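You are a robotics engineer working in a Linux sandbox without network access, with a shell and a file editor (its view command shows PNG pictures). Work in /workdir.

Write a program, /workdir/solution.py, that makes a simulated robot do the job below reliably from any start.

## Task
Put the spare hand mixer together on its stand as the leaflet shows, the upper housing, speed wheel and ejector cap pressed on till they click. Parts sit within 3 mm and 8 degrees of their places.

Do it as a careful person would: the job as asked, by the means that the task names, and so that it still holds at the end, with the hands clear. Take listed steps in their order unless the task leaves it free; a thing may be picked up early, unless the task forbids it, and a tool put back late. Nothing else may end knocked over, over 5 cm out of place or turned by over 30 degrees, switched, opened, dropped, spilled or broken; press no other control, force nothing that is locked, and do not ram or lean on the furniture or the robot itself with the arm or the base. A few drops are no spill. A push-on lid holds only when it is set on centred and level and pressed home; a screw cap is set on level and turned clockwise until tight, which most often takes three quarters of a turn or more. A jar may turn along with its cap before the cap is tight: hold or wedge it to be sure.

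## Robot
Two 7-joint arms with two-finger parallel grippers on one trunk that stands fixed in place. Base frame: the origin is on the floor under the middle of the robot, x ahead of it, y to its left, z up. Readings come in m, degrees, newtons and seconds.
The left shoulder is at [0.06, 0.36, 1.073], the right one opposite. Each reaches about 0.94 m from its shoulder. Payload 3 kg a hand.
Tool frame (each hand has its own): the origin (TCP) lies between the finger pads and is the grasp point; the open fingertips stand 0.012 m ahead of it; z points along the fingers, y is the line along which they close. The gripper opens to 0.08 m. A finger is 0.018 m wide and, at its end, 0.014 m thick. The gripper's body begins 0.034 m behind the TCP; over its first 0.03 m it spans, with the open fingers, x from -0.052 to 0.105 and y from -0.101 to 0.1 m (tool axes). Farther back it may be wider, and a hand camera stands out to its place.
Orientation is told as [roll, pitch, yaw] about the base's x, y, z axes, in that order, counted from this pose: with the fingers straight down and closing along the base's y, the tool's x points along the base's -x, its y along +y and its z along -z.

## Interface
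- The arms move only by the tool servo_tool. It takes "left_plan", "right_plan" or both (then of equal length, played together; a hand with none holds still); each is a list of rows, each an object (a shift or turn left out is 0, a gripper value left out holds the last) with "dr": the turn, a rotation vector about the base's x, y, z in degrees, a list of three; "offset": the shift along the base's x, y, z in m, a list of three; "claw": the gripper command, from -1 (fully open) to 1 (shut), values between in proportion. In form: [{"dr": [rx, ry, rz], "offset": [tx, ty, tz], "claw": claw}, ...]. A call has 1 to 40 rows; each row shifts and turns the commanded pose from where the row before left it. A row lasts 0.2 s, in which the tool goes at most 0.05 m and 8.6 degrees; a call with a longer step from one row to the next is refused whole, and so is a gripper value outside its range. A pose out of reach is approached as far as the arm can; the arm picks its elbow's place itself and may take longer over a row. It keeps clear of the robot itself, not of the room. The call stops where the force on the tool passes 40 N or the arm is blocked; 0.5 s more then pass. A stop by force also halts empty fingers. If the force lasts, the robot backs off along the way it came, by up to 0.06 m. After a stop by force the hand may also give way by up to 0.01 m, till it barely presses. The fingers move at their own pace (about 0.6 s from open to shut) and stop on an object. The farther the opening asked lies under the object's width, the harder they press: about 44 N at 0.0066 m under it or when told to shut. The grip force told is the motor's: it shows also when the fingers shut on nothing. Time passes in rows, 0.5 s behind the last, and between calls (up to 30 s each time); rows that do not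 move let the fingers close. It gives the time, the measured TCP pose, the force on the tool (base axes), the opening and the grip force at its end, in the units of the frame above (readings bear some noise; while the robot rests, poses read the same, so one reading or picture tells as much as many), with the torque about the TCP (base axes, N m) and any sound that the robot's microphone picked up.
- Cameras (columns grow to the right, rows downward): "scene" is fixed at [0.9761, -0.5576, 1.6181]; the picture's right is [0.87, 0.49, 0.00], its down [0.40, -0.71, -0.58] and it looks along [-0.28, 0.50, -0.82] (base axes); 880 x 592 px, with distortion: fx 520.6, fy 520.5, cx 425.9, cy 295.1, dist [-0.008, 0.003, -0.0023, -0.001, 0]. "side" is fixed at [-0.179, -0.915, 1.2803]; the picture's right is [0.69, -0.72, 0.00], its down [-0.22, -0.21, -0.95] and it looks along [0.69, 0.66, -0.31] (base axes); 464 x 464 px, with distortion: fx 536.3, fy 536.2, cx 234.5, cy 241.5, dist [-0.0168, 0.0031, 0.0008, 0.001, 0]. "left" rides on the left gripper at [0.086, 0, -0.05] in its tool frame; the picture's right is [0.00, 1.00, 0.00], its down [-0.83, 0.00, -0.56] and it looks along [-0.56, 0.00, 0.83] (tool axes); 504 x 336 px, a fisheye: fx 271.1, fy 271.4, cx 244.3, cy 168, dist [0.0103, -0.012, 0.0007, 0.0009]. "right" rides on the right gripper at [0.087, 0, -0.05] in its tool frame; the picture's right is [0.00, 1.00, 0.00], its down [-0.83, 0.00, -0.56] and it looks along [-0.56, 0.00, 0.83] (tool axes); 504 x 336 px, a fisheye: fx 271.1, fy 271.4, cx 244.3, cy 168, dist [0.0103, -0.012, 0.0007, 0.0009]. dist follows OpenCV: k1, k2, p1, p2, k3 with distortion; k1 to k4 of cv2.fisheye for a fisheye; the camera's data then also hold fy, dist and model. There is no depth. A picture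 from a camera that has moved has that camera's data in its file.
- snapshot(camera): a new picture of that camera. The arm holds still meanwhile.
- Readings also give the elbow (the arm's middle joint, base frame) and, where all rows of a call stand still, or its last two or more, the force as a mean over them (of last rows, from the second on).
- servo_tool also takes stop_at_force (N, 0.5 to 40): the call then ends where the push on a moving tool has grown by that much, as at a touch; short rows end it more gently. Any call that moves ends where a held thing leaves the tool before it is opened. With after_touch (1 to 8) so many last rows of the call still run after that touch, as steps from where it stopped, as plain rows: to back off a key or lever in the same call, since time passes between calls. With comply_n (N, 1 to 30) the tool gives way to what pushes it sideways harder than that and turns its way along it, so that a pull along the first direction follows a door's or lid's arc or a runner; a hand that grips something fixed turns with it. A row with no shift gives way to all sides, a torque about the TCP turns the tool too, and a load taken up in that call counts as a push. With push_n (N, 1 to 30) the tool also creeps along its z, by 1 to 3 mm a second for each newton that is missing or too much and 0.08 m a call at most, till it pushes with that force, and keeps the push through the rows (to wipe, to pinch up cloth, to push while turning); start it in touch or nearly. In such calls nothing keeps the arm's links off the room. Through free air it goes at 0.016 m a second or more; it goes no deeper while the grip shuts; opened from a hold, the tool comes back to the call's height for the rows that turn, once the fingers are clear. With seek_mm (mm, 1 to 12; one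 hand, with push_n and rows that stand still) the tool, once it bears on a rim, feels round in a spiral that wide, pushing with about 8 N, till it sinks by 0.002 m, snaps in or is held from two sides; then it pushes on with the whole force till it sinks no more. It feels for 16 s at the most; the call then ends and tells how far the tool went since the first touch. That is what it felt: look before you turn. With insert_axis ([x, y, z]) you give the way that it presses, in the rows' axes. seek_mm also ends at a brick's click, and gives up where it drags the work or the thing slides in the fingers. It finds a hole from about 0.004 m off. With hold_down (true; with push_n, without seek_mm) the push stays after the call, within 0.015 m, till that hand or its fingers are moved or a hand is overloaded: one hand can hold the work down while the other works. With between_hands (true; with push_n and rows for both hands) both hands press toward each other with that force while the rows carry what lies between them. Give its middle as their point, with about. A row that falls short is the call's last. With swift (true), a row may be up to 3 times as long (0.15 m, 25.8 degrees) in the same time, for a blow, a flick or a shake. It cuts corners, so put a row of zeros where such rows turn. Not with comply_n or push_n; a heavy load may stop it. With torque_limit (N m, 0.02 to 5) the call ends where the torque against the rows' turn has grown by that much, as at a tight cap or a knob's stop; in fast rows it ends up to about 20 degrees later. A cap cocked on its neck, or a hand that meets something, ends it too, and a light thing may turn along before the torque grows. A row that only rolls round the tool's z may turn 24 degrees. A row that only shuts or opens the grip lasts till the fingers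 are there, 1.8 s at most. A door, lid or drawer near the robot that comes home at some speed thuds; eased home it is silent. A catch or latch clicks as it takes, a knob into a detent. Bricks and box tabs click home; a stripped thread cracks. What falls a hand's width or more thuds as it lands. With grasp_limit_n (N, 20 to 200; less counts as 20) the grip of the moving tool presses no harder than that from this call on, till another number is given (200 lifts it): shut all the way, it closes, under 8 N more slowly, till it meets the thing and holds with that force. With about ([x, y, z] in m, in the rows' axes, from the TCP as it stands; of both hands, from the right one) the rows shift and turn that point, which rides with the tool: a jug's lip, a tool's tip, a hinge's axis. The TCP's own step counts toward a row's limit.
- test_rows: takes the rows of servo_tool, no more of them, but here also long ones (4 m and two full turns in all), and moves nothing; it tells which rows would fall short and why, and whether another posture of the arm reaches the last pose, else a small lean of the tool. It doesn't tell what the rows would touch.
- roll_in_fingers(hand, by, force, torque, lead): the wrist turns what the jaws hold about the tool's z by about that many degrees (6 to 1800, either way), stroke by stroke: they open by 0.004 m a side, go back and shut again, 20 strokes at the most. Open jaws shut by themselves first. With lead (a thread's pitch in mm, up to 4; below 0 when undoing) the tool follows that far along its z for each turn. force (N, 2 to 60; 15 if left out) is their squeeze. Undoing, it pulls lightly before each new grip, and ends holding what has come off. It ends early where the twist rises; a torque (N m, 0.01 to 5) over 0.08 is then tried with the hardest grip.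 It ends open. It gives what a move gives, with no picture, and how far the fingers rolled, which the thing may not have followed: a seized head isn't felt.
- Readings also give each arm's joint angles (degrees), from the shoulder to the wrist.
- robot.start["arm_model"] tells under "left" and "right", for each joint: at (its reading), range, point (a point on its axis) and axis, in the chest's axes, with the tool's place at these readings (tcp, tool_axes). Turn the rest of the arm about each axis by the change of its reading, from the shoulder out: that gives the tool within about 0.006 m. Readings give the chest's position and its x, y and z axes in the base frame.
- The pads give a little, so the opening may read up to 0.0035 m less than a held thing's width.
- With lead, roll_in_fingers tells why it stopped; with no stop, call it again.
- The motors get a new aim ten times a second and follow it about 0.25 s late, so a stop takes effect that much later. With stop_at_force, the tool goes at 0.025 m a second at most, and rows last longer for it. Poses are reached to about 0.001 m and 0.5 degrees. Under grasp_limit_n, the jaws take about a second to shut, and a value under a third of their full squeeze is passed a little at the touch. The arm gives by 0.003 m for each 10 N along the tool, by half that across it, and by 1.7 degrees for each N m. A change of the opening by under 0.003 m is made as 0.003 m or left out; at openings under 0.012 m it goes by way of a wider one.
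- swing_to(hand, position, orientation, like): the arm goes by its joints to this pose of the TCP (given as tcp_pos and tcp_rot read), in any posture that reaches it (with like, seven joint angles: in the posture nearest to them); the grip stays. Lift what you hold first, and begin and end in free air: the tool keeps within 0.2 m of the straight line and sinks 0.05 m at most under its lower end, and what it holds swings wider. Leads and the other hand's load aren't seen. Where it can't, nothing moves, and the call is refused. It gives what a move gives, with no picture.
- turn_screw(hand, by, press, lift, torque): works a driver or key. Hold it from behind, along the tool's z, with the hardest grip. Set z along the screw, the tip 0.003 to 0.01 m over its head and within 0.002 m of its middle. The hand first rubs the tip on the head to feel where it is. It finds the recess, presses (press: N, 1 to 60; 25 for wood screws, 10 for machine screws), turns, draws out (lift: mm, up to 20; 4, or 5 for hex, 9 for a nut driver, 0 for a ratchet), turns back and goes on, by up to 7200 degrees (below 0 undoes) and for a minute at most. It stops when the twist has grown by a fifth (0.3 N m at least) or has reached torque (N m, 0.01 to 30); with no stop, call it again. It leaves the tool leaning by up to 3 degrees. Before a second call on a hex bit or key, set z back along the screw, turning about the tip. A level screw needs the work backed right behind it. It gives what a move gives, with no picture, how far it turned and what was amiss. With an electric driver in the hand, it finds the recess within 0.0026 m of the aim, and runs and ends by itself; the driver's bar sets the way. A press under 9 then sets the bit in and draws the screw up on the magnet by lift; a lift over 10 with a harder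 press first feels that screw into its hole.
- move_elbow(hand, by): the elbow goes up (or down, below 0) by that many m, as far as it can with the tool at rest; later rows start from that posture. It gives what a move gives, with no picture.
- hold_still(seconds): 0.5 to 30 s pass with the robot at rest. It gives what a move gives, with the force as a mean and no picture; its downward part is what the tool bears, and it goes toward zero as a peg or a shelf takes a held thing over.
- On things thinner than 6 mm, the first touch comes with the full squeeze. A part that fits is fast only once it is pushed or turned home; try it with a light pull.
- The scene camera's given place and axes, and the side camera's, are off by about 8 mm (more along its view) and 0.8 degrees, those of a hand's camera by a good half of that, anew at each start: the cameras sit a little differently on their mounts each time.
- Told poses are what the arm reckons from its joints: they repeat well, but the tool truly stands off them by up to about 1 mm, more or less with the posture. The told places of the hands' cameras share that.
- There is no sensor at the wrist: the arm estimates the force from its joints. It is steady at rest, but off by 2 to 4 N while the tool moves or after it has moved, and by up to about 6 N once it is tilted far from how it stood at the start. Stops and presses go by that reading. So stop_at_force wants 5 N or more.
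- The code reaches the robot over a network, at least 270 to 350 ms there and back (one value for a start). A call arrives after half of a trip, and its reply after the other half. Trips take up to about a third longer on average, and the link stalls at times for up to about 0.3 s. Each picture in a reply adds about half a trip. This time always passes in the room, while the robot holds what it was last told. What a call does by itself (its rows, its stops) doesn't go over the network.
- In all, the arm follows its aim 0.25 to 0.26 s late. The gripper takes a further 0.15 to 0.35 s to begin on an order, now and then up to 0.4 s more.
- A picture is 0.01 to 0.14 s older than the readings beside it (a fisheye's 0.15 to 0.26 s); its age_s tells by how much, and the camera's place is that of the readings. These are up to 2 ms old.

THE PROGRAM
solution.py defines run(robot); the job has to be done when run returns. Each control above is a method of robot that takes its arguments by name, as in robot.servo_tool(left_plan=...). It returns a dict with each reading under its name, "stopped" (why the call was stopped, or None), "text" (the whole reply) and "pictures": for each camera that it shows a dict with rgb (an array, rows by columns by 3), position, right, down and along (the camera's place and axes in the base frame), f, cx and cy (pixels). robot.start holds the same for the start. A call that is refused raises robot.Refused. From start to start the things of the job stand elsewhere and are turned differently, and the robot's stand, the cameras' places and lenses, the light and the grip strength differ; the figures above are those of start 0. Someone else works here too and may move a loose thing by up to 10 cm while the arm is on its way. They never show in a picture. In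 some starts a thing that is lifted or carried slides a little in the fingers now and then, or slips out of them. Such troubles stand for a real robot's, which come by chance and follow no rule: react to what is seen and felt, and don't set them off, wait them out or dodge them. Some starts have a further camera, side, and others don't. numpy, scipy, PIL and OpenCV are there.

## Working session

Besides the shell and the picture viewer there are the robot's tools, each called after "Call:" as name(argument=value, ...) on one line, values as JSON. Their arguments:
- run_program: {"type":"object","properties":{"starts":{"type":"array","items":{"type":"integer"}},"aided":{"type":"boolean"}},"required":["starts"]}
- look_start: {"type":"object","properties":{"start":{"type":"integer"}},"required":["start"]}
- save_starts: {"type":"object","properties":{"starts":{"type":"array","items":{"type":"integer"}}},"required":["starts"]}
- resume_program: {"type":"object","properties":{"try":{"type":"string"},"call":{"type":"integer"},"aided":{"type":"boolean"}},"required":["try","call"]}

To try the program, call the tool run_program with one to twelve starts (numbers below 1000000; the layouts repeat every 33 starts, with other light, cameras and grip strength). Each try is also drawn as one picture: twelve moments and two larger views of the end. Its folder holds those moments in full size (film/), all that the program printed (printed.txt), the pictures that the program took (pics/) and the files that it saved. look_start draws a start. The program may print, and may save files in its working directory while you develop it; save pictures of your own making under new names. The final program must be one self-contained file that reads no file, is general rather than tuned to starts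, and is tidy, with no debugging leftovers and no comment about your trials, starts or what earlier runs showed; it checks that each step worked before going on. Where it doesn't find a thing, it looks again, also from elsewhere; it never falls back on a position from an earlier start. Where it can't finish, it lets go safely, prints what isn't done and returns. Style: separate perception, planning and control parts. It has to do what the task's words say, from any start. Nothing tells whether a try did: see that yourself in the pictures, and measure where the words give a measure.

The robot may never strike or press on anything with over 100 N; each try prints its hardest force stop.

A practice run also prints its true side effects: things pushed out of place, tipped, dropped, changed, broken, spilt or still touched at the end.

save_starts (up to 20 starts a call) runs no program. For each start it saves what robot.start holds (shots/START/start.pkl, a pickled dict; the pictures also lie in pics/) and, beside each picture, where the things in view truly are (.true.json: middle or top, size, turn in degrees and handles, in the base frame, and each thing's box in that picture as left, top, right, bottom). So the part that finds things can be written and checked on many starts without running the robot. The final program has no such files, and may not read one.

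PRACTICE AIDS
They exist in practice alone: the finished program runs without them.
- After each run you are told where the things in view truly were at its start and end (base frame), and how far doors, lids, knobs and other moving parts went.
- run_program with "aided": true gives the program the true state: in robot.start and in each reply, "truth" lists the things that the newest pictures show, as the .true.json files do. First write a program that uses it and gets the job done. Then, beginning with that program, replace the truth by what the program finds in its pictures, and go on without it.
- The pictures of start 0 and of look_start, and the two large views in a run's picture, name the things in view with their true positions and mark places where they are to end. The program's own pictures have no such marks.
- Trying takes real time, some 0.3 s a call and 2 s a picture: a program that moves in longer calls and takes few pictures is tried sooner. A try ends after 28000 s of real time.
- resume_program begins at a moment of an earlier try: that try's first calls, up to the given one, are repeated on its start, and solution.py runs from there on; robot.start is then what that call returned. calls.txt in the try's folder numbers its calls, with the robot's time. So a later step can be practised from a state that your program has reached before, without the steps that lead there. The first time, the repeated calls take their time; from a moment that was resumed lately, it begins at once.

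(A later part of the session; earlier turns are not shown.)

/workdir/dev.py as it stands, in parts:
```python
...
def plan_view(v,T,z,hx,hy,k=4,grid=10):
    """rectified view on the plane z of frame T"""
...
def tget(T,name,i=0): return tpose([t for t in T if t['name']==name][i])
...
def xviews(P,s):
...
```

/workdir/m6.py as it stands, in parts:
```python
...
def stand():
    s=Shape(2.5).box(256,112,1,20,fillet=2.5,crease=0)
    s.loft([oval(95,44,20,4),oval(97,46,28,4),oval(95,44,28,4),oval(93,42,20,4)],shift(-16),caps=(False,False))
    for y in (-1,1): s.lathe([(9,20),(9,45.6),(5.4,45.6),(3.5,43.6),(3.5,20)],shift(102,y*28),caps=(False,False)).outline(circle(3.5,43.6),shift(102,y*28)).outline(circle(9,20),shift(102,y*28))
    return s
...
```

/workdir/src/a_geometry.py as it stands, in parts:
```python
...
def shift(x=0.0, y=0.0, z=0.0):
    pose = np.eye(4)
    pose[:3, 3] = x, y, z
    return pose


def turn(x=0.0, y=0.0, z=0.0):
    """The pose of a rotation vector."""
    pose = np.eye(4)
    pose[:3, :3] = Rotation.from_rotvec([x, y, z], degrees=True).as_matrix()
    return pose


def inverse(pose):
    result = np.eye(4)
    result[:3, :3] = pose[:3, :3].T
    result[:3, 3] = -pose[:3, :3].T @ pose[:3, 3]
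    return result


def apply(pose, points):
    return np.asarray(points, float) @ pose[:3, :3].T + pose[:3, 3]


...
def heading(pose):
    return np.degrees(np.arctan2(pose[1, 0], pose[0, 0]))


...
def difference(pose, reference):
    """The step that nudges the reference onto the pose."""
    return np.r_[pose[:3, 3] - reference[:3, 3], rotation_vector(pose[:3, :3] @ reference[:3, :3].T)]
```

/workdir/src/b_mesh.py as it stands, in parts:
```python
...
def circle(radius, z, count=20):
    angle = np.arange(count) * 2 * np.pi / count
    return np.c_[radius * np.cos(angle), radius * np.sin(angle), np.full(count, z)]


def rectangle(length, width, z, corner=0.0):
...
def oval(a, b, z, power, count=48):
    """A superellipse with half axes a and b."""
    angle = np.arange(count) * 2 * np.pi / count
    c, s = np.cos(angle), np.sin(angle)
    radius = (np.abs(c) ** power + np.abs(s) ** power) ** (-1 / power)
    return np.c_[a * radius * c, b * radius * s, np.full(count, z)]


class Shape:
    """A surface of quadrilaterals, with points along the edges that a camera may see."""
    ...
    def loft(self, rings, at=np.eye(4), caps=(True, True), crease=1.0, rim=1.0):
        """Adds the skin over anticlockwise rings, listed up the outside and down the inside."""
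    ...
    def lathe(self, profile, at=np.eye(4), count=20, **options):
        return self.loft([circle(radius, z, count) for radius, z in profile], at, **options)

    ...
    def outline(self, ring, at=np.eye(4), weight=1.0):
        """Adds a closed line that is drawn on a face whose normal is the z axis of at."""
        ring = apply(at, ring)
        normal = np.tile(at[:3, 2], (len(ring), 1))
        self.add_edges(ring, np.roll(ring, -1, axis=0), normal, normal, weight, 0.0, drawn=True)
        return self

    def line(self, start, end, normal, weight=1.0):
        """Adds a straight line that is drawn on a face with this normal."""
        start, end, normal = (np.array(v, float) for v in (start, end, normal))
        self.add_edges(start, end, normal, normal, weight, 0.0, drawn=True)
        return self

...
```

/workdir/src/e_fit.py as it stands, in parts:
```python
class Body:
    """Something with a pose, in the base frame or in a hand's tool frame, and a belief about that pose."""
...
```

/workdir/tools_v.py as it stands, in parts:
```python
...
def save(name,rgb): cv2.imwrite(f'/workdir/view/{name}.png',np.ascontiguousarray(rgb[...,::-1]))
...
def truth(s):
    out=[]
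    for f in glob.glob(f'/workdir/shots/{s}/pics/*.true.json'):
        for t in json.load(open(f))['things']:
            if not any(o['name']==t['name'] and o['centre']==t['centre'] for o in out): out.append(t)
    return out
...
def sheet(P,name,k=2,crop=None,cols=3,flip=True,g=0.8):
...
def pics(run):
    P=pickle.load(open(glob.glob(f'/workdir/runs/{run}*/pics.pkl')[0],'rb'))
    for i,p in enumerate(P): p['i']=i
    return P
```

```bash
cd /workdir; cat dev.py tools_v.py xlib.py kin.py
```

```text
"""development helpers"""
import glob,types,sys,pickle,json,cv2,numpy as np
from tools_v import *
np.set_printoptions(suppress=True,precision=2,linewidth=200)
def source(): return ''.join(open(f).read() for f in sorted(glob.glob('/workdir/src/*.py')))
exec(compile(source(),'SRC','exec'),globals())
def plan_view(v,T,z,hx,hy,k=4,grid=10):
    """rectified view on the plane z of frame T"""
    xs=np.arange(-hx,hx,1/k);ys=np.arange(hy,-hy,-1/k);X,Y=np.meshgrid(xs,ys)
    im=bright(sample(v.rgb,v.project(apply(T,np.dstack([X,Y,X*0+z])))),0.8).copy()
    o=im.copy()
    for x in range(-(hx//grid)*grid,hx,grid):
        cv2.line(o,(int((x+hx)*k),0),(int((x+hx)*k),im.shape[0]),(255,0,0) if x%50==0 else (255,255,255),1)
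        if x%(2*grid)==0: cv2.putText(im,str(x),(int((x+hx)*k)+2,12),0,0.4,(255,0,255),1)
    for y in range(-(hy//grid)*grid,hy,grid):
        cv2.line(o,(0,int((hy-y)*k)),(im.shape[1],int((hy-y)*k)),(255,0,0) if y%50==0 else (255,255,255),1)
        if y%(2*grid)==0: cv2.putText(im,str(y),(2,int((hy-y)*k)-2),0,0.4,(255,0,255),1)
    return cv2.addWeighted(im,0.75,o,0.25,0)
def tpose(t): return shift(t['centre'][0]*1000,t['centre'][1]*1000,t['foot_top_z'][0]*1000)@turn(z=t['yaw'])
def tget(T,name,i=0): return tpose([t for t in T if t['name']==name][i])
def rd_pose(r,h):
    T=shift(*np.array(r[h+'_tcp_pos'])*1000);T[:3,:3]=Rotation.from_euler('xyz',r[h+'_tcp_rot'],degrees=True).as_matrix()@np.diag([-1,1,-1]);return T
def nominal_mount(h,s):
    S=load(s);return inverse(rd_pose(S,h))@camera_pose(S['pictures'][h])
def xviews(P,s):
    nom={h:nominal_mount(h,s) for h in ('left','right')}
    M={h:Body(None,nom[h],spread=(4,4,4,.5,.5,.5)) for h in nom}
    V=[]
    for p in P:
        h=p['cam']
        if h not in nom: V.append(View(p));continue
        tools={k:rd_pose(p['read'],k) for k in nom};tools[h]=camera_pose(p)@inverse(nom[h])
        v=View(p,h,tools,M[h]);v.opening=p['read'][h+'_gripper_width']*1000;v.tag=p.get('tag','');V.append(v)
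    return V,M
def overlay(v,bodies,k=3,others=(),pad=12,size=None,flip=True):
    im=up(bright(v.rgb,0.8),k).copy();allp=[]
    for b in bodies:
        e=Edges(v,b,list(others)+list(bodies)).match(2);allp.append(e.pixels)
        for p,f,t in zip(e.pixels,e.found,e.trust):
            c=(0,255,0) if abs(f)<0.7 and t>.3 else (255,0,0) if t>.3 else (0,0,255)
            cv2.circle(im,tuple(np.round(((p+.5)*k-.5)*4).astype(int)),4,c,-1,cv2.LINE_AA,2)
    a=np.concatenate(allp)
    if len(a):
        lo=np.maximum(a.min(0)-pad,0)*k;hi=(a.max(0)+pad)*k
        im=im[int(lo[1]):int(hi[1]),int(lo[0]):int(hi[0])]
    return im[::-1,::-1] if flip and v.hand else im
def mosaic(ims,name,W=1600):
    rows=[[]];w=0
    for i in ims:
        if i.shape[1]>W: i=cv2.resize(i,None,fx=W/i.shape[1]-1e-3,fy=W/i.shape[1]-1e-3,interpolation=cv2.INTER_AREA)
        if w+i.shape[1]>W: rows.append([]);w=0
        rows[-1].append(i);w+=i.shape[1]
    out=[]
    for r in rows:
        if not r: continue
        h=max(i.shape[0] for i in r);a=np.zeros((h,W,3),np.uint8);x=0
        for i in r: a[:i.shape[0],x:x+i.shape[1]]=i;x+=i.shape[1]
        out.append(a)
    save(name,np.vstack(out))
def fit_shape(make,par,free,bodies,views,mounts=(),reaches=(5,3,3,2,2,2),sig=3.0,others=(),viewerr=0.4):
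    """joint fit of shape parameters, body poses, mounts and per-view tool shifts; views: list of (view, body)"""
    global COUNT_HOOK
    par=dict(par);par0=dict(par);unk=list(bodies)+list(mounts);slot={id(u):slice(6*i,6*i+6) for i,u in enumerate(unk)}
    vs=list({id(v):v for v,b in views}.values());n0=6*len(unk);n1=n0+len(free);N=n1+3*len(vs)
    for v in vs:
        if not hasattr(v,'terr'): v.terr=np.zeros(3)
    for reach in reaches:
        rec=[];COUNT_HOOK=lambda c:(rec.append(c),c)[1];sh=make(par)
        for b in bodies: b.shape=sh
        d=[]
        for f in free:
            it=iter(rec);COUNT_HOOK=lambda c:next(it)
            d.append((make({**par,f:par[f]+0.01}).samples[:,:3]-sh.samples[:,:3])/0.01)
        COUNT_HOOK=lambda c:c
        firm=np.r_[np.concatenate([u.spread**-2 for u in unk]),np.full(len(free),sig**-2.),np.full(3*len(vs),(viewerr/3)**-2.)]
        pull0=firm*np.r_[np.concatenate([difference(u.prior,u.pose) for u in unk]),[par0[f]-par[f] for f in free],np.concatenate([-v.terr for v in vs])]
        Js=[];Ms=[];Ws=[]
        for v,b in views:
            e=Edges(v,b,others).match(reach);miss,world,g=e.misses();J=np.zeros((len(miss),N))
            if id(b) in slot: J[:,slot[id(b)]]=pose_slopes(g,world,b.placed(v)[:3,3],b.parent(v)[:3,:3])
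            if id(v.mount) in slot: J[:,slot[id(v.mount)]]=-pose_slopes(g,world,v.eye,v.tools[v.hand][:3,:3])
            if b.shape is sh:
                eye=apply(inverse(b.placed(v)),v.eye);S=sh.samples
                a,bb=(np.sum(S[:,i:i+3]*(eye-S[:,:3]),axis=1)>0 for i in (6,9));idx=np.flatnonzero(np.where(a!=bb,S[:,13],S[:,12]*a)>0)[e.index]
                gl=g@b.placed(v)[:3,:3]
                for i in range(len(free)): J[:,n0+i]=np.sum(gl*d[i][idx],axis=1)
            if b.hand is None: k=n1+3*[id(x) for x in vs].index(id(v));J[:,k:k+3]=-g
            Js.append(J);Ms.append(miss);Ws.append(e.weights*e.trust)
        J=np.vstack(Js);m=np.concatenate(Ms);w0=np.concatenate(Ws);st=np.zeros(N)
        for _ in range(5):
            w=w0/(1+((m+J@st)/(0.35*reach))**2)**2
            H=np.diag(firm)+J.T@(J*w[:,None]);st=np.linalg.solve(H,pull0-J.T@(w*m))
        for u in unk: u.pose=nudged(u.pose,st[slot[id(u)]])
        for i,f in enumerate(free): par[f]+=st[n0+i]
        for i,v in enumerate(vs): s=st[n1+3*i:n1+3*i+3];v.terr=v.terr+s;v.tools[v.hand]=shift(*s)@v.tools[v.hand]
    sh=make(par)
    for b in bodies: b.shape=sh
    sd=np.sqrt(np.diag(np.linalg.inv(H)))[n0:n1]
    print(' '.join(f'{f}={par[f]:.2f}'+(f'(±{s:.1f})' if s>.15 else '') for f,s in zip(free,sd)),'| rms',round(float(np.sqrt(np.sum(w*m*m)/np.sum(w))),2),'terr',np.abs([v.terr for v in vs]).max(0))
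    return par
import cv2,numpy as np,pickle,json
def load(s): return pickle.load(open(f'/workdir/shots/{s}/start.pkl','rb'))
def save(name,rgb): cv2.imwrite(f'/workdir/view/{name}.png',np.ascontiguousarray(rgb[...,::-1]))
def up(a,k): return cv2.resize(a,None,fx=k,fy=k,interpolation=cv2.INTER_CUBIC)
import glob
def truth(s):
    out=[]
    for f in glob.glob(f'/workdir/shots/{s}/pics/*.true.json'):
        for t in json.load(open(f))['things']:
            if not any(o['name']==t['name'] and o['centre']==t['centre'] for o in out): out.append(t)
    return out
def bright(a,g=1.0):
    a=a.astype(float); a=a/np.percentile(a,99.5); return (np.clip(a,0,1)**g*255).astype(np.uint8)
def sheet(P,name,k=2,crop=None,cols=3,flip=True,g=0.8):
    ims=[]
    for p in P:
        a=p['rgb']
        if crop: w,h=crop; a=a[168-h:168+h,244-w:244+w]
        if flip: a=a[::-1,::-1]
        a=up(bright(a,g),k); cv2.putText(a,str(p.get('i',''))+' '+p.get('tag',''),(5,20),0,0.6,(255,255,0),2); ims.append(a)
    while len(ims)%cols: ims.append(ims[0]*0)
    save(name,np.vstack([np.hstack(ims[i:i+cols]) for i in range(0,len(ims),cols)]))
def pics(run):
    P=pickle.load(open(glob.glob(f'/workdir/runs/{run}*/pics.pkl')[0],'rb'))
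    for i,p in enumerate(P): p['i']=i
    return P
import numpy as np, pickle, os, time
from scipy.spatial.transform import Rotation as Rot
R0=np.diag([-1.,1,-1])
def rpy2R(r): return Rot.from_euler('xyz',r,degrees=True).as_matrix()@R0
class X:
    def __init__(s,robot):
        s.r=robot; s.last=robot.start; s.n=0; s.pics=[]
    def pose(s,h): return np.array(s.last[h+'_tcp_pos']), rpy2R(s.last[h+'_tcp_rot'])
    def rows(s,h,p,R,v=0.045,w=8.0):
        p0,Rr=s.pose(h)
        d=np.array(p)-p0; rv=Rot.from_matrix(R@Rr.T).as_rotvec(degrees=True)
        n=int(max(1,np.ceil(max(np.linalg.norm(d)/v,np.linalg.norm(rv)/w))))
        return [dict(offset=(d/n).tolist(),dr=(rv/n).tolist()) for _ in range(n)]
    def go(s,h,p,R=None,claw=None,v=0.045,w=8.0,**k):
        if R is None: R=s.pose(h)[1]
        R=np.array(R)
        if R.shape==(3,): R=rpy2R(R)
        rows=s.rows(h,p,R,v,w)
        if claw is not None: rows[0]['claw']=claw
        while rows:
            s.last=s.r.servo_tool(**{h+'_plan':rows[:40]},**k); rows=rows[40:]
            if s.last['stopped']: print('STOP',s.last['stopped']); break
        return s.last
    def snap(s,cam,tag=''):
        r=s.r.snapshot(camera=cam); pic=dict(r['pictures'][cam]); pic['tag']=tag; pic['cam']=cam
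        pic['truth']=r.get('truth'); pic['read']={k:v for k,v in s.last.items() if k not in('pictures','truth','text','arm_model')}
        s.pics.append(pic); pickle.dump(s.pics,open('pics.pkl','wb')); return r
    def lookat(s,h,target,dist,az,el,roll=0):
        """camera looks along azimuth az, el degrees under the horizon"""
        R=Rot.from_euler('z',az,degrees=True).as_matrix()@Rot.from_euler('y',el-55.8,degrees=True).as_matrix()@R0
        al=R@np.array([-0.562,0,0.827])
        R=Rot.from_rotvec(al*np.radians(roll)).as_matrix()@R
        c=np.array(target)-al*dist
        return s.go(h,c-R@np.array([0.0865,0,-0.05]),R)
import numpy as np
from scipy.spatial.transform import Rotation as Rot
class Kin:
    def __init__(s,m,chest):
        s.at=np.array(m['at']);s.rng=np.array(m['range']);s.pt=np.array(m['point'])+chest
        s.ax=np.array(m['axis']);s.ax/=np.linalg.norm(s.ax,axis=1)[:,None]
        s.tcp=np.array(m['tcp'])+chest;s.R=np.array(m['tool_axes']).T
    def fk(s,q):
        R=np.eye(3);t=np.zeros(3);P=[];A=[]
        Rs=Rot.from_rotvec(s.ax*np.radians(q-s.at)[:,None]).as_matrix()
        for i in range(7):
            P.append(R@s.pt[i]+t);A.append(R@s.ax[i])
            t=t+R@(s.pt[i]-Rs[i]@s.pt[i]);R=R@Rs[i]
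        return R@s.tcp+t,R@s.R,np.array(P),np.array(A)
    def ik(s,p,R,q=None,n=60):
        q=(s.at if q is None else np.array(q,float)).copy()
        for _ in range(n):
            t,Rr,P,A=s.fk(q)
            e=np.r_[p-t,0.2*Rot.from_matrix(R@Rr.T).as_rotvec()]
            if np.linalg.norm(e)<1e-4: break
            J=np.vstack([np.cross(A,t-P).T,0.2*A.T])
            dq=np.degrees(J.T@np.linalg.solve(J@J.T+1e-4*np.eye(6),e))
            dq*=min(1,15/np.abs(dq).max())
            q=np.clip(q+dq,s.rng[:,0]+2,s.rng[:,1]-2)
        return q,np.linalg.norm(e)
```

```bash
cd /workdir; cat m6.py; echo ------; cat m7.py; echo -----; cat m4.py; echo ----; cat m8.py
```

```text
from dev import *
from types import SimpleNamespace as NS
P=pics('007');T=truth(22);V,M=xviews(P,22)
def stand():
    s=Shape(2.5).box(256,112,1,20,fillet=2.5,crease=0)
    s.loft([oval(95,44,20,4),oval(97,46,28,4),oval(95,44,28,4),oval(93,42,20,4)],shift(-16),caps=(False,False))
    for y in (-1,1): s.lathe([(9,20),(9,45.6),(5.4,45.6),(3.5,43.6),(3.5,20)],shift(102,y*28),caps=(False,False)).outline(circle(3.5,43.6),shift(102,y*28)).outline(circle(9,20),shift(102,y*28))
    return s
def finger(p):
    p=NS(**p);s=Shape(1.0)
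    s.box(2*p.a,p.y1-p.y0,p.z0,p.z1,shift(p.x,(p.y0+p.y1)/2),crease=0.0)
    s.outline(np.array([[-p.z0,p.y1,0],[-p.z1,p.y1b,0]]),shift(p.x+p.a)@turn(y=90),weight=.5)
    s.loft([rectangle(2*p.a,p.t0,p.z0)+[0,p.t0/2,0],rectangle(2*p.a,p.t1,p.z1)+[0,p.t1/2,0]],shift(p.x,p.y1),crease=0,rim=0)
    s.loft([rectangle(21,10,-34)+[0,22,0],rectangle(2*p.a,6,p.z0)+[0,p.y1+3,0]],shift(p.x),crease=0,rim=0)
    return s
pf=dict(a=8.8,y0=0,y1=8.5,y1b=8.5,z0=-5.5,z1=12,x=0,t0=5.5,t1=5.5)
def fingers(v,sh): return [Body(sh,turn(z=a)@shift(0,v.opening/2),v.hand,spread=[1e-3]*6) for a in(0,180)]
if __name__=='__main__':
    b=Body(stand(),tget(T,'mixer stand'),spread=(.5,.5,.3,.05,.05,.1))
    fit([(V[i],b) for i in range(12,16)],[M['right'],b],reaches=(14,10,8,5,3,2,2));print(difference(M['right'].pose,M['right'].prior),difference(b.pose,b.prior),[round(Edges(V[i],b).support(),2) for i in range(12,16)])
    sh=finger(pf);S=[(V[i],f) for i in range(0,12,2) for f in fingers(V[i],sh)]
    pf=fit_shape(finger,pf,['a','y0','y1','y1b','z0','z1'],[f for _,f in S],S,reaches=(6,4,3,2,2))
    ims=[overlay(V[i],[f for v,f in S if v is V[i]],k=4) for i in (0,6)]
    P6=pics('006');V6,M6=xviews(P6,15);M6['right'].pose=pickle.load(open('mount15r.pkl','rb'));M6['left'].pose=pickle.load(open('mount15l.pkl','rb'))
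    for idx in ((31,36,42,48,50,57),(0,3,8,9,10,6)):
        S=[(V6[i],f) for i in idx for f in fingers(V6[i],sh)]
        fit_shape(finger,pf,['y1','y1b','z0','z1','x'],[f for _,f in S],S,reaches=(6,4,3,2,2))
    mosaic(ims,'a',1300)
------
from m6 import *
def finger(p):
    p=NS(**p);s=Shape(0.7)
    s.loft([rectangle(16,14,z) for z in(p.z0+.3,p.z1-.3)],shift(0,7),crease=0,rim=0)
    for sg in(1,-1):
        a=sg*p.a;n=[sg,0,0]
        s.line([a,1.2,p.z1],[a,p.y1b-.8,p.z1],n).line([a,p.y1,p.z0+1],[a,p.y1b,p.z1-1],n).line([-a,1,p.z0],[-a,p.y2b-1,p.z0],n)
        s.line([a*.85,p.y2,p.z0],[-a*.85,p.y2b,p.z0],n)
    return s
pf=dict(a=8.3,y1=9,y1b=9,y2=7.6,y2b=7.3,z0=-6,z1=10.5)
def board():
    s=Shape(2.5).box(220,130,0,7.5,fillet=1,crease=0)
    for x in(-70,10): s.lathe([(7,7.5),(7,33.3)],shift(x,35.5)).outline(circle(7,7.5),shift(x,35.5))
    return s
def yoke():
    s=Shape(1.0).box(18,56,0,8.3).lathe([(3.45,8),(3.45,22.2),(1.7,24)])
    for y in(-1,1): s.outline(circle(4.8,8.3),shift(0,y*17.5))
    return s
hand=Shape().box(60,210,-80,-32)
for y in(-1,1): hand.box(24,20,-45,14,shift(0,y*48))
P6=pics('006');V6,M6=xviews(P6,15);T6=truth(15);M6['right'].pose=pickle.load(open('mount15r.pkl','rb'));M6['left'].pose=pickle.load(open('mount15l.pkl','rb'))
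M['right'].pose=nudged(M['right'].pose,np.array([-1.07,0,6.75,-0.7,-0.23,-0.31]))
sh=finger(pf)
S=[(V[i],f) for i in range(1,12,2) for f in fingers(V[i],sh)]
fit(S,[M['left']],reaches=(20,14,10,6,4,2,2));print(difference(M['left'].pose,M['left'].prior))
sp=(.5,.5,.3,.05,.05,.4)
for VV,m,fi,sc in((V,M['right'],range(0,12,2),[(Body(stand(),tget(T,'mixer stand'),spread=sp),range(12,16))]),
    (V,M['left'],range(1,12,2),[(Body(board(),tget(T,'drying board'),spread=sp),(17,21,22,24,25,26,27))]),
    (V6,M6['right'],(31,36,42,48,50,57),[(Body(stand(),tget(T6,'mixer stand'),spread=sp),range(50,57)),(Body(yoke(),tget(T6,'ejector yoke'),spread=sp),range(31,36))]),
    (V6,M6['left'],(0,3,8,9,10,6),[(Body(board(),tget(T6,'drying board'),spread=sp),range(0,13))])):
    S=[(VV[i],f) for i in fi for f in fingers(VV[i],sh)];S2=[(VV[i],b) for b,ii in sc for i in ii]
    fit(S2,[m]+[b for b,_ in sc],reaches=(4,3,2));print('scene only',difference(m.pose,m.prior))
    fit(S,[m],reaches=(4,3,2));print('fingers only',difference(m.pose,m.prior))
    fit_shape(finger,pf,list(pf),[f for _,f in S],S+S2,[m]+[b for b,_ in sc],reaches=(4,3,2,2,2),viewerr=.3,sig=1.5);print('both',difference(m.pose,m.prior),[difference(b.pose,b.prior)[:3] for b,_ in sc])
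    if m is M['left']: mosaic([overlay(VV[i],[f for v,f in S if v is VV[i]],k=4) for i in (1,7)],'a',1300)
pickle.dump({'22':{h:M[h].pose for h in M},'15':{h:M6[h].pose for h in M}},open('mounts.pkl','wb'))
-----
from dev import *
from types import SimpleNamespace as NS
P=pics('006');T=truth(15);V,M=xviews(P,15)
M['right'].pose=pickle.load(open('mount15r.pkl','rb'));M['right'].believe((.1,.1,.1,.03,.03,.03))
def upper(p):
    p=NS(**p);s=Shape(2.0)
    s.loft([oval(p.a,p.b,0,p.pw),oval(p.a-p.i1,p.b-p.j1,20,p.pw),oval(p.a-p.i2,p.b-p.j2,34,p.pw),oval(p.a-p.i3,p.b-p.j3,44,p.pw),oval(p.a-p.i4,p.b-p.j4,p.z4,p.pw)])
    def side(i,y):
        arc=[[p.x1-p.r+(p.r-i)*np.cos(a),p.zt-p.r+(p.r-i)*np.sin(a),y] for a in np.radians([0,22,45,68,90])]
        return np.array([[p.x1-i,p.zu+i,y]]+arc+[[p.x0+i+p.f,p.zt-i,y],[p.x0+i,p.zt-i-p.f,y],[p.x0+i,p.zu+i+1,y],[p.x0+i+1,p.zu+i,y]])
    s.loft([side(p.f,-p.w/2),side(0,-p.w/2+p.f),side(0,p.w/2-p.f),side(p.f,p.w/2)],turn(x=90),crease=0)
    for a,b in((p.x0,p.x3),(p.x2,p.x1)): s.loft([rectangle(b-a,p.w,z,p.f*1.7) for z in(p.z4-3,p.zu+3)],shift((a+b)/2),crease=0)
    s.lathe([(p.r1,p.zt),(p.r1,p.h1-1),(p.r1-1,p.h1)],shift(p.p1)).lathe([(p.r2,p.zt),(p.r2,p.h2-1),(p.r2-1,p.h2)],shift(p.p2))
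    s.outline(circle(p.r1,p.zt),shift(p.p1)).outline(circle(p.r2,p.zt),shift(p.p2))
    return s
pu=dict(a=92,b=41,pw=4,z4=49,i1=.5,j1=.5,i2=3,j2=2,i3=10,j3=8,i4=22,j4=17,x0=-70,x3=-45,x2=48,x1=72,r=18,zt=93,zu=70,w=24,f=2.5,r1=4,r2=3.2,h1=102,h2=101,p1=-58,p2=-20)
u=Body(upper(pu),tget(T,'upper mixer housing'),spread=(1,1,.05,.02,.02,.5))
vu=[(V[i],u) for i in range(57,64)]
for _ in range(2): pu=fit_shape(upper,pu,list(pu),[u],vu,[M['right']],sig=2,reaches=(5,3,3,2,2,2))
print(difference(u.pose,u.prior))
ims=[overlay(v,[u],k=2) for v,_ in vu[:5]]
# left
def lower(p):
    p=NS(**p);s=Shape(1.5)
    s.loft([oval(p.a0,p.b0,0,p.pw),oval(p.a,p.b,p.z0,p.pw),oval(p.a,p.b,p.z1,p.pw),oval(p.a2,p.b2,p.z1,p.pw),oval(p.a2,p.b2,p.z2,p.pw),oval(p.a3,p.b3,p.z3,p.pw),oval(p.a4,p.b4,p.z3,p.pw),oval(p.a4,p.b4,p.zf,p.pw)],caps=(True,False))
    for y in(-1,1): s.lathe([(p.ro,p.zf),(p.ro,p.zb),(p.ri,p.zb),(p.ri,p.zf)],shift(p.bx,y*p.by),caps=(False,False))
    def pocket(l,w,z,at):
        s.loft([rectangle(l+2*p.t,w+2*p.t,p.zf),rectangle(l+2*p.t,w+2*p.t,z),rectangle(l,w,z),rectangle(l,w,p.zf)],at,caps=(False,False))
    pocket(p.ml,p.mw,p.mz,shift(p.mx));pocket(p.sl,p.sw,p.sz,shift(p.sx))
    for y in(-1,1): pocket(p.kl,p.kw,p.kz,shift(p.kx,y*p.ky))
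    return s
pl=dict(a0=90,b0=39,a=92,b=41,pw=4,z0=3,z1=27,a2=90,b2=39,z2=31,a3=89,b3=38,z3=34,a4=87.5,b4=36.5,zf=3,ro=7.5,ri=4.5,zb=17,bx=-48,by=17.5,t=1,ml=29,mw=47,mz=13,mx=0,sl=15,sw=29,sz=15,sx=70,kl=15,kw=17,kz=15,kx=32,ky=18.5)
def wheel(p):
    p=NS(**p);return Shape(1.0).lathe([(4,0),(4,p.z0),(p.rg,p.z0),(p.rg,p.z1),(p.rh,p.z1),(p.rh,p.z2),(p.rp,p.z2),(p.rp,p.z3),(p.rt,p.z4)],count=24)
pw=dict(z0=14,rg=14.3,z1=21,rh=6.3,z2=32,rp=4,z3=41.5,rt=2,z4=44)
def board(p):
    p=NS(**p);s=Shape(2.5).box(p.L,p.W,0,p.h,fillet=1,crease=0)
    for x in(p.x1,p.x2): s.lathe([(p.r,p.h),(p.r,p.hs)],shift(x,p.y)).outline(circle(p.r,p.h),shift(x,p.y))
    return s
pb=dict(L=220,W=130,h=8,r=6,hs=33,x1=-70,x2=10,y=38)
lo=Body(lower(pl),tget(T,'lower mixer housing'),spread=(.4,.4,.05,.02,.02,.4));bo=Body(board(pb),tget(T,'drying board'),spread=(.4,.4,.05,.02,.02,.4))
ws=[Body(wheel(pw),tget(T,'worm wheel',i),spread=(.4,.4,.05,.02,.02,.4)) for i in(0,1)]
for n,k in(('worm wheel',0),('worm wheel',1),('ejector spring',0),('spare beater',0),('spare beater',1)):
    print(n,np.mean([(inverse(tget(truth(s),'drying board'))@tget(truth(s),n,k))[:3,3] for s in range(33) if any(t['name']=='drying board' for t in truth(s))],0))
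sl=[(V[i],lo) for i in range(11)];sw=[(V[i],w) for w in ws for i in(0,1,2,3,9,11,12)];sb=[(V[i],bo) for i in(0,1,2,3,8,9,11,12)]
fit(sl+sw+sb,[M['left']],reaches=(12,8,5,3,3),others=[lo,bo]+ws);print(difference(M['left'].pose,M['left'].prior))
ims+=[overlay(V[i],[lo,bo]+ws,k=3) for i in(0,3)]
mosaic(ims,'a',1700)
----
from dev import *
P=pics('007');T=truth(22);V,M=xviews(P,22);MM=pickle.load(open('mounts.pkl','rb'))
for h in M: M[h].pose=MM['22'][h]
L=tget(T,'lower mixer housing')
def enh(v):
    v.rgb=255*(v.rgb/255)**0.7;return v
ims=[plan_view(V[16],L,34,100,46,k=7),plan_view(V[22],L,16,100,40,k=7)]
# side view on the near wall
ims.append(plan_view(V[18],L@shift(0,-41,20)@turn(x=90),0,100,22,k=7))
save('a',np.vstack(ims))
```

View /workdir/start0/pics/000_scene.png

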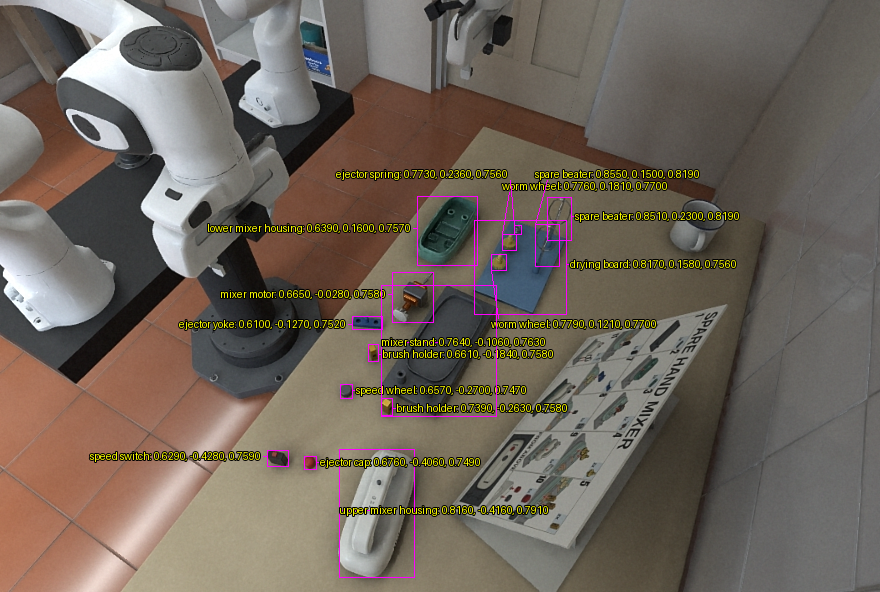

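```bash
cd /workdir; mkdir -p exp; cat > exp/base.py <<'EOF'

import pickle
DOWN = np.diag([-1.0, 1.0, -1.0, 1.0])
def tool(x,y,z,yaw=0,tilt=0): return shift(x,y,z)@turn(z=yaw)@turn(y=-tilt)@DOWN
def rd_pose(r,h):
    T=shift(*np.array(r[h+'_tcp_pos'])*1000);T[:3,:3]=Rotation.from_euler('xyz',r[h+'_tcp_rot'],degrees=True).as_matrix()@DOWN[:3,:3];return T
def tpose(t): return shift(t['centre'][0]*1000,t['centre'][1]*1000,t['foot_top_z'][0]*1000)@turn(z=t['yaw'])
np.set_printoptions(suppress=True,precision=1,linewidth=200)
class X:
    def __init__(s,robot):
        s.r=robot;s.last=robot.start;s.aim={h:rd_pose(s.last,h) for h in('left','right')};s.pics=[];s.T=robot.start.get('truth') or []
    def pose(s,h): return rd_pose(s.last,h)
    def call(s,h,rows,**k):
        s.last=s.r.servo_tool(**{h+'_plan':rows},**k)
        if s.last['stopped']:
            s.aim[h]=s.pose(h);print('  STOP',s.last['stopped'],s.pose(h)[:3,3],s.last[h+'_contact_force'])
        ex=[l for l in s.last['text'].split('\n') if not l.startswith(('clock','left_','right_','chest'))]
        if any(w in s.last['text'] for w in('sound','short','click','thud','heard')): print('  TEXT',ex)
        return s.last
    def go(s,h,*poses,v=45,w=8,op=None,hold=0,**k):
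        rows=[]
        for p in poses:
            d=difference(p,s.aim[h]);n=int(max(1,np.ceil(max(np.linalg.norm(d[:3])/v,np.linalg.norm(d[3:])/w))))
            rows+=[dict(offset=(d[:3]/n/1000).tolist(),dr=(d[3:]/n).tolist()) for _ in range(n)];s.aim[h]=p
        rows+=[dict(offset=[0,0,0]) for _ in range(hold)]
        if op is not None: rows[0]['claw']=1-op/40
        while rows:
            s.call(h,rows[:40],**k);rows=rows[40:]
            if s.last['stopped']: break
        return s.last
    def by(s,h,x=0,y=0,z=0,**k): return s.go(h,shift(x,y,z)@s.aim[h],**k)
    def grip(s,h,op,**k):
        s.call(h,[dict(claw=1-op/40)],**k);s.rep(h,'grip %g'%op)
    def rep(s,h,tag=''):
        print(tag,'pos',s.pose(h)[:3,3],'err',difference(s.pose(h),s.aim[h]),'F',np.array(s.last[h+'_contact_force']),'w',round(s.last[h+'_gripper_width']*1000,1),'gf',s.last[h+'_finger_force'])
    def snap(s,cam,tag='',show=()):
        r=s.r.snapshot(camera=cam);pic=dict(r['pictures'][cam]);pic['tag']=tag;pic['cam']=cam
        pic['truth']=r.get('truth');pic['read']={k:v for k,v in s.last.items() if k not in('pictures','truth','text','arm_model')}
        s.pics.append(pic);pickle.dump(s.pics,open('pics.pkl','wb'))
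        for t in pic['truth'] or []:
            if t['name'] in show: print('  truth',tag,t['name'],t['centre'],t['yaw'],t.get('tilt'),t['foot_top_z'])
        return pic
    def get(s,name,i=0): return tpose([t for t in s.T if t['name']==name][i])
    def look(s,h,target,dist,az,el):
        R=tool(0,0,0,az,55.8-el);al=R[:3,:3]@[-0.562,0,0.827]
        s.go(h,shift(*(np.array(target)-al*dist-R[:3,:3]@[86.5,0,-50]))@R,hold=4)
EOF
cat > exp/t1.py <<'EOF'
def run(robot):
    x=X(robot);L='left';R='right'
    S=x.get('mixer stand');H=S@shift(-16,0,20)
    # fingertip length: touch the table with the right hand
    x.go(R,tool(590,-300,850),tool(590,-300,765),op=20,hold=2)
    x.by(R,z=-25,v=2,stop_at_force=6);x.rep(R,'table');print(x.last['text'])
    x.by(R,z=100);x.go(R,tool(500,-400,1000))
    # lower housing
    P=x.get('lower mixer housing');G=tool(-12,-38,30,0,-12)@turn(z=180)
    g=P@G;print(heading(g@DOWN),g[:3,2])
    g=P@tool(-12,-38,30,0,12);G=inverse(P)@g
    x.go(L,shift(z=60)@g,op=24,hold=4);x.snap(L,'pre lower')
    x.go(L,g,v=10,hold=2,stop_at_force=10);x.rep(L,'at')
    x.grip(L,0);x.by(L,z=70,v=15,hold=4);x.rep(L,'lifted');x.snap(L,'held lower',['lower mixer housing'])
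    x.go(L,shift(z=50)@H@G,v=25,hold=4);x.rep(L,'above');print(x.last['left_joint angles'])
    x.go(L,shift(z=16)@H@G,v=15,hold=4);x.snap(L,'above lower',['lower mixer housing'])
    x.go(L,shift(z=-4)@H@G,v=2,stop_at_force=8);x.rep(L,'down');print((H@G)[:3,3])
    x.grip(L,20);x.by(L,z=80,v=15,hold=3);x.snap(L,'placed lower',['lower mixer housing','mixer stand'])
    x.go(L,tool(550,300,1000))
    c=apply(H,[0,0,15])
    for d,az,el,dx in((150,0,75,0),(130,0,55,-45),(130,0,55,45),(150,90,55,0),(120,45,70,50),(120,45,70,-40),(160,0,35,0),(110,0,88,35),(110,0,88,-35),(150,-70,60,20)):
        x.look(R,apply(H,[dx,0,15]),d+25,az,el);x.snap(R,'empty')
    x.go(R,tool(600,-250,950))
EOF
cat src/a_geometry.py exp/base.py exp/t1.py > solution.py; python3 -c "
from tools_v import *
for t in truth(0): print(t['name'],t['centre'],t['size'],t['yaw'])"
```

```text
lower mixer housing [0.639, 0.16, 0.757] [0.184, 0.082, 0.034] -89.0
worm wheel [0.776, 0.181, 0.77] [0.029, 0.029, 0.044] -87.0
brush holder [0.661, -0.184, 0.758] [0.012, 0.014, 0.036] -125.0
spare beater [0.851, 0.23, 0.819] [0.046, 0.046, 0.142] -87.0
worm wheel [0.779, 0.121, 0.77] [0.029, 0.029, 0.044] -87.0
brush holder [0.739, -0.263, 0.758] [0.012, 0.014, 0.036] -94.0
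spare beater [0.855, 0.15, 0.819] [0.046, 0.046, 0.142] -87.0
mixer motor [0.665, -0.028, 0.758] [0.126, 0.044, 0.036] -92.0
speed switch [0.629, -0.428, 0.759] [0.012, 0.026, 0.039] -73.0
ejector yoke [0.61, -0.127, 0.752] [0.018, 0.056, 0.024] -67.0
ejector spring [0.773, 0.236, 0.756] [0.013, 0.013, 0.016] -87.0
upper mixer housing [0.816, -0.416, 0.791] [0.184, 0.082, 0.103] -78.0
speed wheel [0.657, -0.27, 0.747] [0.021, 0.021, 0.014] -65.0
ejector cap [0.676, -0.406, 0.749] [0.018, 0.018, 0.018] -120.0
drying board [0.817, 0.158, 0.756] [0.22, 0.13, 0.033] -87.0
mixer stand [0.764, -0.106, 0.763] [0.256, 0.112, 0.046] -90.0
```

Call:
run_program(starts=[0], aided=true)

```text
start 0: the program ran to its end; ended at 76 s after 39 calls; force stops 0; side effects: none; picture: runs/008_start0/film.png
truly, at the start (base frame, m): lower mixer housing middle [0.639, 0.16, 0.757], turned -89.0 degrees; worm wheel middle [0.776, 0.181, 0.77], turned -87.0 degrees; brush holder middle [0.661, -0.184, 0.758], turned -125.0 degrees; spare beater middle [0.851, 0.23, 0.819], turned -87.0 degrees; worm wheel middle [0.779, 0.121, 0.77], turned -87.0 degrees; brush holder middle [0.739, -0.263, 0.758], turned -94.0 degrees; spare beater middle [0.855, 0.15, 0.819], turned -87.0 degrees; mixer motor middle [0.665, -0.028, 0.758], turned -92.0 degrees; speed switch middle [0.629, -0.428, 0.759], turned -73.0 degrees; ejector yoke middle [0.61, -0.127, 0.752], turned -67.0 degrees; ejector spring middle [0.773, 0.236, 0.756], turned -87.0 degrees; upper mixer housing middle [0.816, -0.416, 0.791], turned -78.0 degrees; speed wheel middle [0.657, -0.27, 0.747], turned -65.0 degrees; ejector cap middle [0.676, -0.406, 0.749], turned -120.0 degrees; drying board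 middle [0.817, 0.158, 0.756], turned -87.0 degrees; mixer stand middle [0.764, -0.106, 0.763], turned -90.0 degrees
truly, at the end (base frame, m): lower mixer housing middle [0.764, -0.09, 0.777], turned -89.0 degrees; worm wheel middle [0.776, 0.181, 0.77], turned -87.0 degrees; brush holder middle [0.661, -0.184, 0.758], turned -125.0 degrees; spare beater middle [0.851, 0.23, 0.819], turned -87.0 degrees; worm wheel middle [0.779, 0.121, 0.77], turned -87.0 degrees; brush holder middle [0.739, -0.263, 0.758], turned -94.0 degrees; spare beater middle [0.855, 0.15, 0.819], turned -87.0 degrees; mixer motor middle [0.665, -0.028, 0.758], turned -92.0 degrees; speed switch middle [0.629, -0.428, 0.759], turned -73.0 degrees; ejector yoke middle [0.61, -0.127, 0.752], turned -67.0 degrees; ejector spring middle [0.773, 0.236, 0.756], turned -87.0 degrees; upper mixer housing middle [0.816, -0.416, 0.791], turned -78.0 degrees; speed wheel middle [0.657, -0.27, 0.747], turned -65.0 degrees; ejector cap middle [0.676, -0.406, 0.749], turned -120.0 degrees; mixer stand middle [0.764, -0.106, 0.763], turned -90.0 degrees; drying board middle [0.817, 0.158, 0.756], turned -87.0 degrees
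ot: [0.0, 0.0, 0.0]
left_contact_force: [0.2, 0.4, 0.0]
left_torque: [-0.07, -0.17, 0.01]
left_gripper_width: 0.08
left_finger_force: 0.1
left_joint angles: [2.2, 1.5, 3.9, 116.0, -0.1, 62.5, 6.2]
left_elbow: [0.15, 0.351, 1.387]
right_tcp_pos: [0.5903, -0.3001, 0.7529]
right_tcp_rot: [0.0, -0.1, 0.0]
right_contact_force: [0.3, 1.0, 0.0]
right_torque: [-0.28, 0.15, 0.05]
right_gripper_width: 0.0195
right_finger_force: 0.0
right_joint angles: [4.1, 32.7, 1.9, 127.9, -3.2, 19.3, 8.8]
right_elbow: [0.2989, -0.3401, 1.294]
right joints allow a turn about the tool's z of: [150.0, -260.0]
chest position: [-0.0001, 0.0, 1.0731]
chest axes: [[1.0, 0.0, 0.0], [0.0, 1.0, 0.0], [0.0, 0.0, 1.0]]
stopped in row 9 (right hand): the force on the tool changed by as much as was asked; the commanded pose now lies on the row's line, as far along as the tool got
91.00000000000001 [-0.   0.2 -1. ]
at pos [600.6 171.  769.3] err [-0.2 -0.3 -0.7  0.1 -0.1  0. ] F [-0.7 -0.5  1.7] w 24.0 gf 0.1
grip 0 pos [600.5 171.  769.4] err [-0.3 -0.3 -0.6  0.1  0.   0. ] F [-0.9 -0.5  1.9] w 5.8 gf 43.9
lifted pos [600.5 171.  839. ] err [-0.3 -0.3 -1.   0.1  0.   0. ] F [ 0.   0.1 -1.5] w 5.8 gf 44.0
  truth held lower lower mixer housing [0.639, 0.161, 0.828] -88.0 1 [0.81, 0.846]
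above pos [725.4 -78.  839.3] err [-0.6  0.  -0.7  0.2  0.1 -0. ] F [ 1.9  0.5 -2.5] w 5.8 gf 43.9
[22.8, 61.0, 14.6, 60.9, -3.0, 53.2, -58.9]
  truth above lower lower mixer housing [0.764, -0.089, 0.794] -89.0 2 [0.776, 0.812]
down pos [725.9 -78.5 789.3] err [-0.1 -0.5  3.3  0.2 -0.  -0.1] F [-1.4  1.9  5.6] w 5.8 gf 44.1
[726. -78. 790.]
grip 20 pos [725.8 -78.5 789.3] err [-0.2 -0.5  3.3  0.2  0.1 -0. ] F [0.8 0.1 0.7] w 19.5 gf 0.2
  truth placed lower lower mixer housing [0.764, -0.09, 0.777] -89.0 0 [0.76, 0.794]
  truth placed lower mixer stand [0.764, -0.106, 0.763] -90.0 0 [0.74, 0.786]
  TEXT ['right hand out of reach, approached as far as the arm can: row 10 (row 10: the arm is stretched; short by 0.034 m and 2.0 degrees)', "right joints allow a turn about the tool's z of: [100.0, -230.0]"]
  TEXT ['right hand out of reach, approached as far as the arm can: row 6 (row 6: the arm is stretched; short by 0.008 m and 3.0 degrees)', "right joints allow a turn about the tool's z of: [100.0, -230.0]"]
  TEXT ['right hand out of reach, approached as far as the arm can: row 1 (row 1: the arm is stretched; short by 0.028 m and 0.0 degrees)', "right joints allow a turn about the tool's z of: [100.0, -230.0]"]
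```

```bash
cd /workdir; cat runs/008_start0/calls.txt | cut -c1-150; python3 -c "
from tools_v import *
P=pics('008')
sheet([P[i] for i in (0,1,2,3,4,11)],'a',k=1.1,cols=3)"
```

```text
1 2.7 s servo_tool
2 5.4 s servo_tool
3 6.8 s servo_tool
4 8.7 s servo_tool
5 12.7 s servo_tool
6 13.0 s snapshot
7 16.8 s servo_tool
8 18.3 s servo_tool
9 21.1 s servo_tool
10 21.4 s snapshot
11 25.6 s servo_tool
12 27.9 s servo_tool
13 28.2 s snapshot
14 31.2 s servo_tool
15 33.5 s servo_tool
16 36.2 s servo_tool
17 36.5 s snapshot
18 40.8 s servo_tool
19 44.2 s servo_tool
20 44.6 s snapshot
21 47.2 s servo_tool
22 47.6 s snapshot
23 49.7 s servo_tool
24 50.1 s snapshot
25 54.3 s servo_tool
26 54.7 s snapshot
27 57.8 s servo_tool
28 58.1 s snapshot
29 60.3 s servo_tool
30 60.7 s snapshot
31 64.2 s servo_tool
32 64.5 s snapshot
33 67.0 s servo_tool
34 67.3 s snapshot
35 68.6 s servo_tool
36 69.0 s snapshot
37 73.0 s servo_tool
38 73.3 s snapshot
39 76.1 s servo_tool
```

View /workdir/view/a.png

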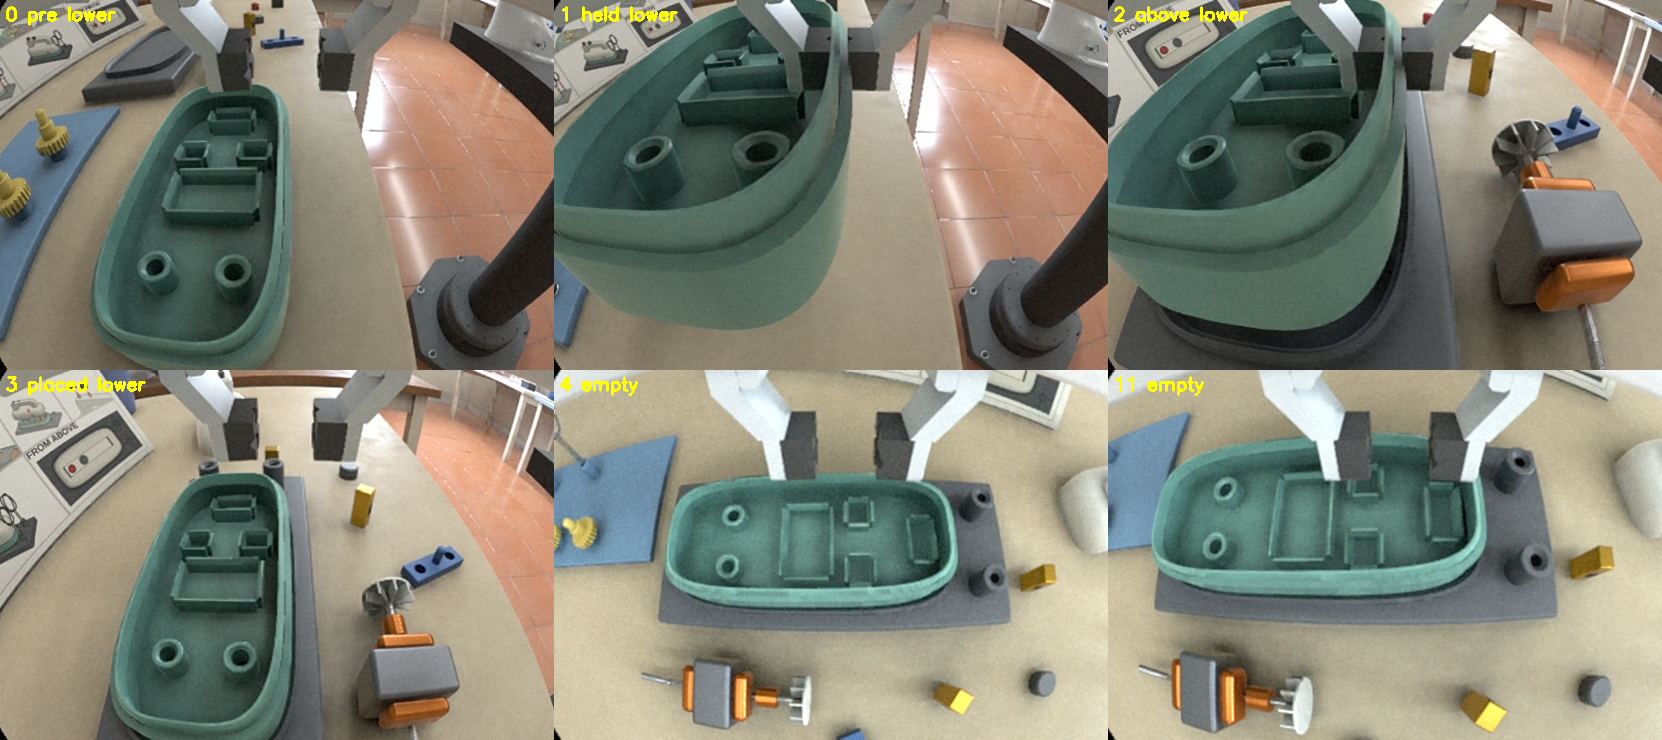

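```bash
cd /workdir; cat > m9.py <<'EOF'
from dev import *
from types import SimpleNamespace as NS
from m6 import stand
P=pics('008');V,M=xviews(P,0);T=truth(0)
def finger():
    s=Shape(0.7).loft([rectangle(16,14,z) for z in(-5.4,9.45)],shift(0,7),crease=0,rim=0)
    for sg in(1,-1):
        a=sg*8.6;n=[sg,0,0]
        s.line([a,1.2,9.75],[a,8.5,9.75],n).line([a,9.35,-4.7],[a,9.3,8.75],n).line([-a,1,-5.7],[-a,7.05,-5.7],n)
        s.line([a*.85,8.1,-5.7],[-a*.85,8.05,-5.7],n)
    s.loft([rectangle(21,14,-34)+[0,20,0],rectangle(18,7,-5.7)+[0,11.5,0]],crease=0,rim=0)
    return s
sh=finger()
def fingers(v): return [Body(sh,turn(z=a)@shift(0,v.opening/2),v.hand,spread=[1e-3]*6) for a in(0,180)]
for v in V: v.fixtures=fingers(v)
def lower(p):
    p=NS(**p);s=Shape(1.5)
    s.loft([oval(p.a0,p.b0,0,p.pw),oval(p.a,p.b,p.z0,p.pw),oval(p.a,p.b,p.z1,p.pw),oval(p.a2,p.b2,p.z1+.3,p.pw),oval(p.a2,p.b2,p.z2,p.pw),oval(p.a3,p.b3,p.z3,p.pw),oval(p.a4,p.b4,p.z3,p.pw),oval(p.a4,p.b4,p.zf,p.pw)],caps=(True,False))
    for y in(-1,1): s.lathe([(p.ro,p.zf),(p.ro,p.zb),(p.ri,p.zb),(p.ri2,p.zb-1.5),(p.ri2,p.zf)],shift(p.bx,y*p.by),caps=(False,False)).outline(circle(p.ri2,p.zb-1.5),shift(p.bx,y*p.by))
    def pocket(l,w,z,at):
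        s.loft([rectangle(l-2*p.t,w-2*p.t,p.zf),rectangle(l,w,z),rectangle(l-2*p.t2,w-2*p.t2,z),rectangle(l-2*p.t2-2*p.t,w-2*p.t2-2*p.t,p.zf)],at,caps=(False,False))
    pocket(p.ml,p.mw,p.mz,shift(p.mx));pocket(p.sl,p.sw,p.sz,shift(p.sx))
    for y in(-1,1): pocket(p.kl,p.kw,p.kz,shift(p.kx,y*p.ky))
    return s
pl=dict(a0=89.5,b0=38.5,a=92,b=41,pw=4,z0=3,z1=27.5,a2=89,b2=38,z2=31,a3=88,b3=37.5,z3=33.5,a4=86.5,b4=35.5,zf=3,ro=7,ri=5.3,ri2=4.3,zb=16.5,bx=-50,by=17.5,t=.5,t2=1.5,ml=32,mw=50,mz=15,mx=0,sl=18,sw=32,sz=15,sx=73,kl=18,kw=20,kz=15,kx=33,ky=18.5)
if __name__=='__main__':
    st=Body(stand(),tget(T,'mixer stand'),spread=(.5,.5,.3,.05,.05,.1))
    lo=Body(lower(pl),st.pose@shift(-16,0,20),spread=(1,1,.1,.1,.1,1))
    R=V[4:]
    fit([(v,f) for v in R[:3] for f in v.fixtures],[M['right']],reaches=(20,14,10,6,4,2,2));print(difference(M['right'].pose,M['right'].prior))
    fit([(v,f) for v in R[:3] for f in v.fixtures]+[(v,st) for v in R],[M['right'],st],[lo],reaches=(6,4,2,2));print(difference(M['right'].pose,M['right'].prior),difference(st.pose,st.prior))
    fit([(v,lo) for v in R],[lo],reaches=(6,4,2,2));print(difference(lo.pose,lo.prior))
    pickle.dump((M['right'].pose,lo.pose),open('m9.pkl','wb'))
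    L=lo.pose
    ims=[plan_view(V[4],L,16,96,44,k=8,grid=5),plan_view(V[4],L,34,96,44,k=8,grid=5)]
    save('a',np.vstack(ims))
EOF
python3 m9.py
```

```text
[-2.17  1.73 -0.86 -0.07 -0.1   0.01]
[-2.64  1.45 -2.57 -0.18 -0.02 -0.14] [ 0.01 -0.38  0.52 -0.02 -0.    0.19]
[-0.51 -0.07 -0.34  0.17  0.22  0.31]
```

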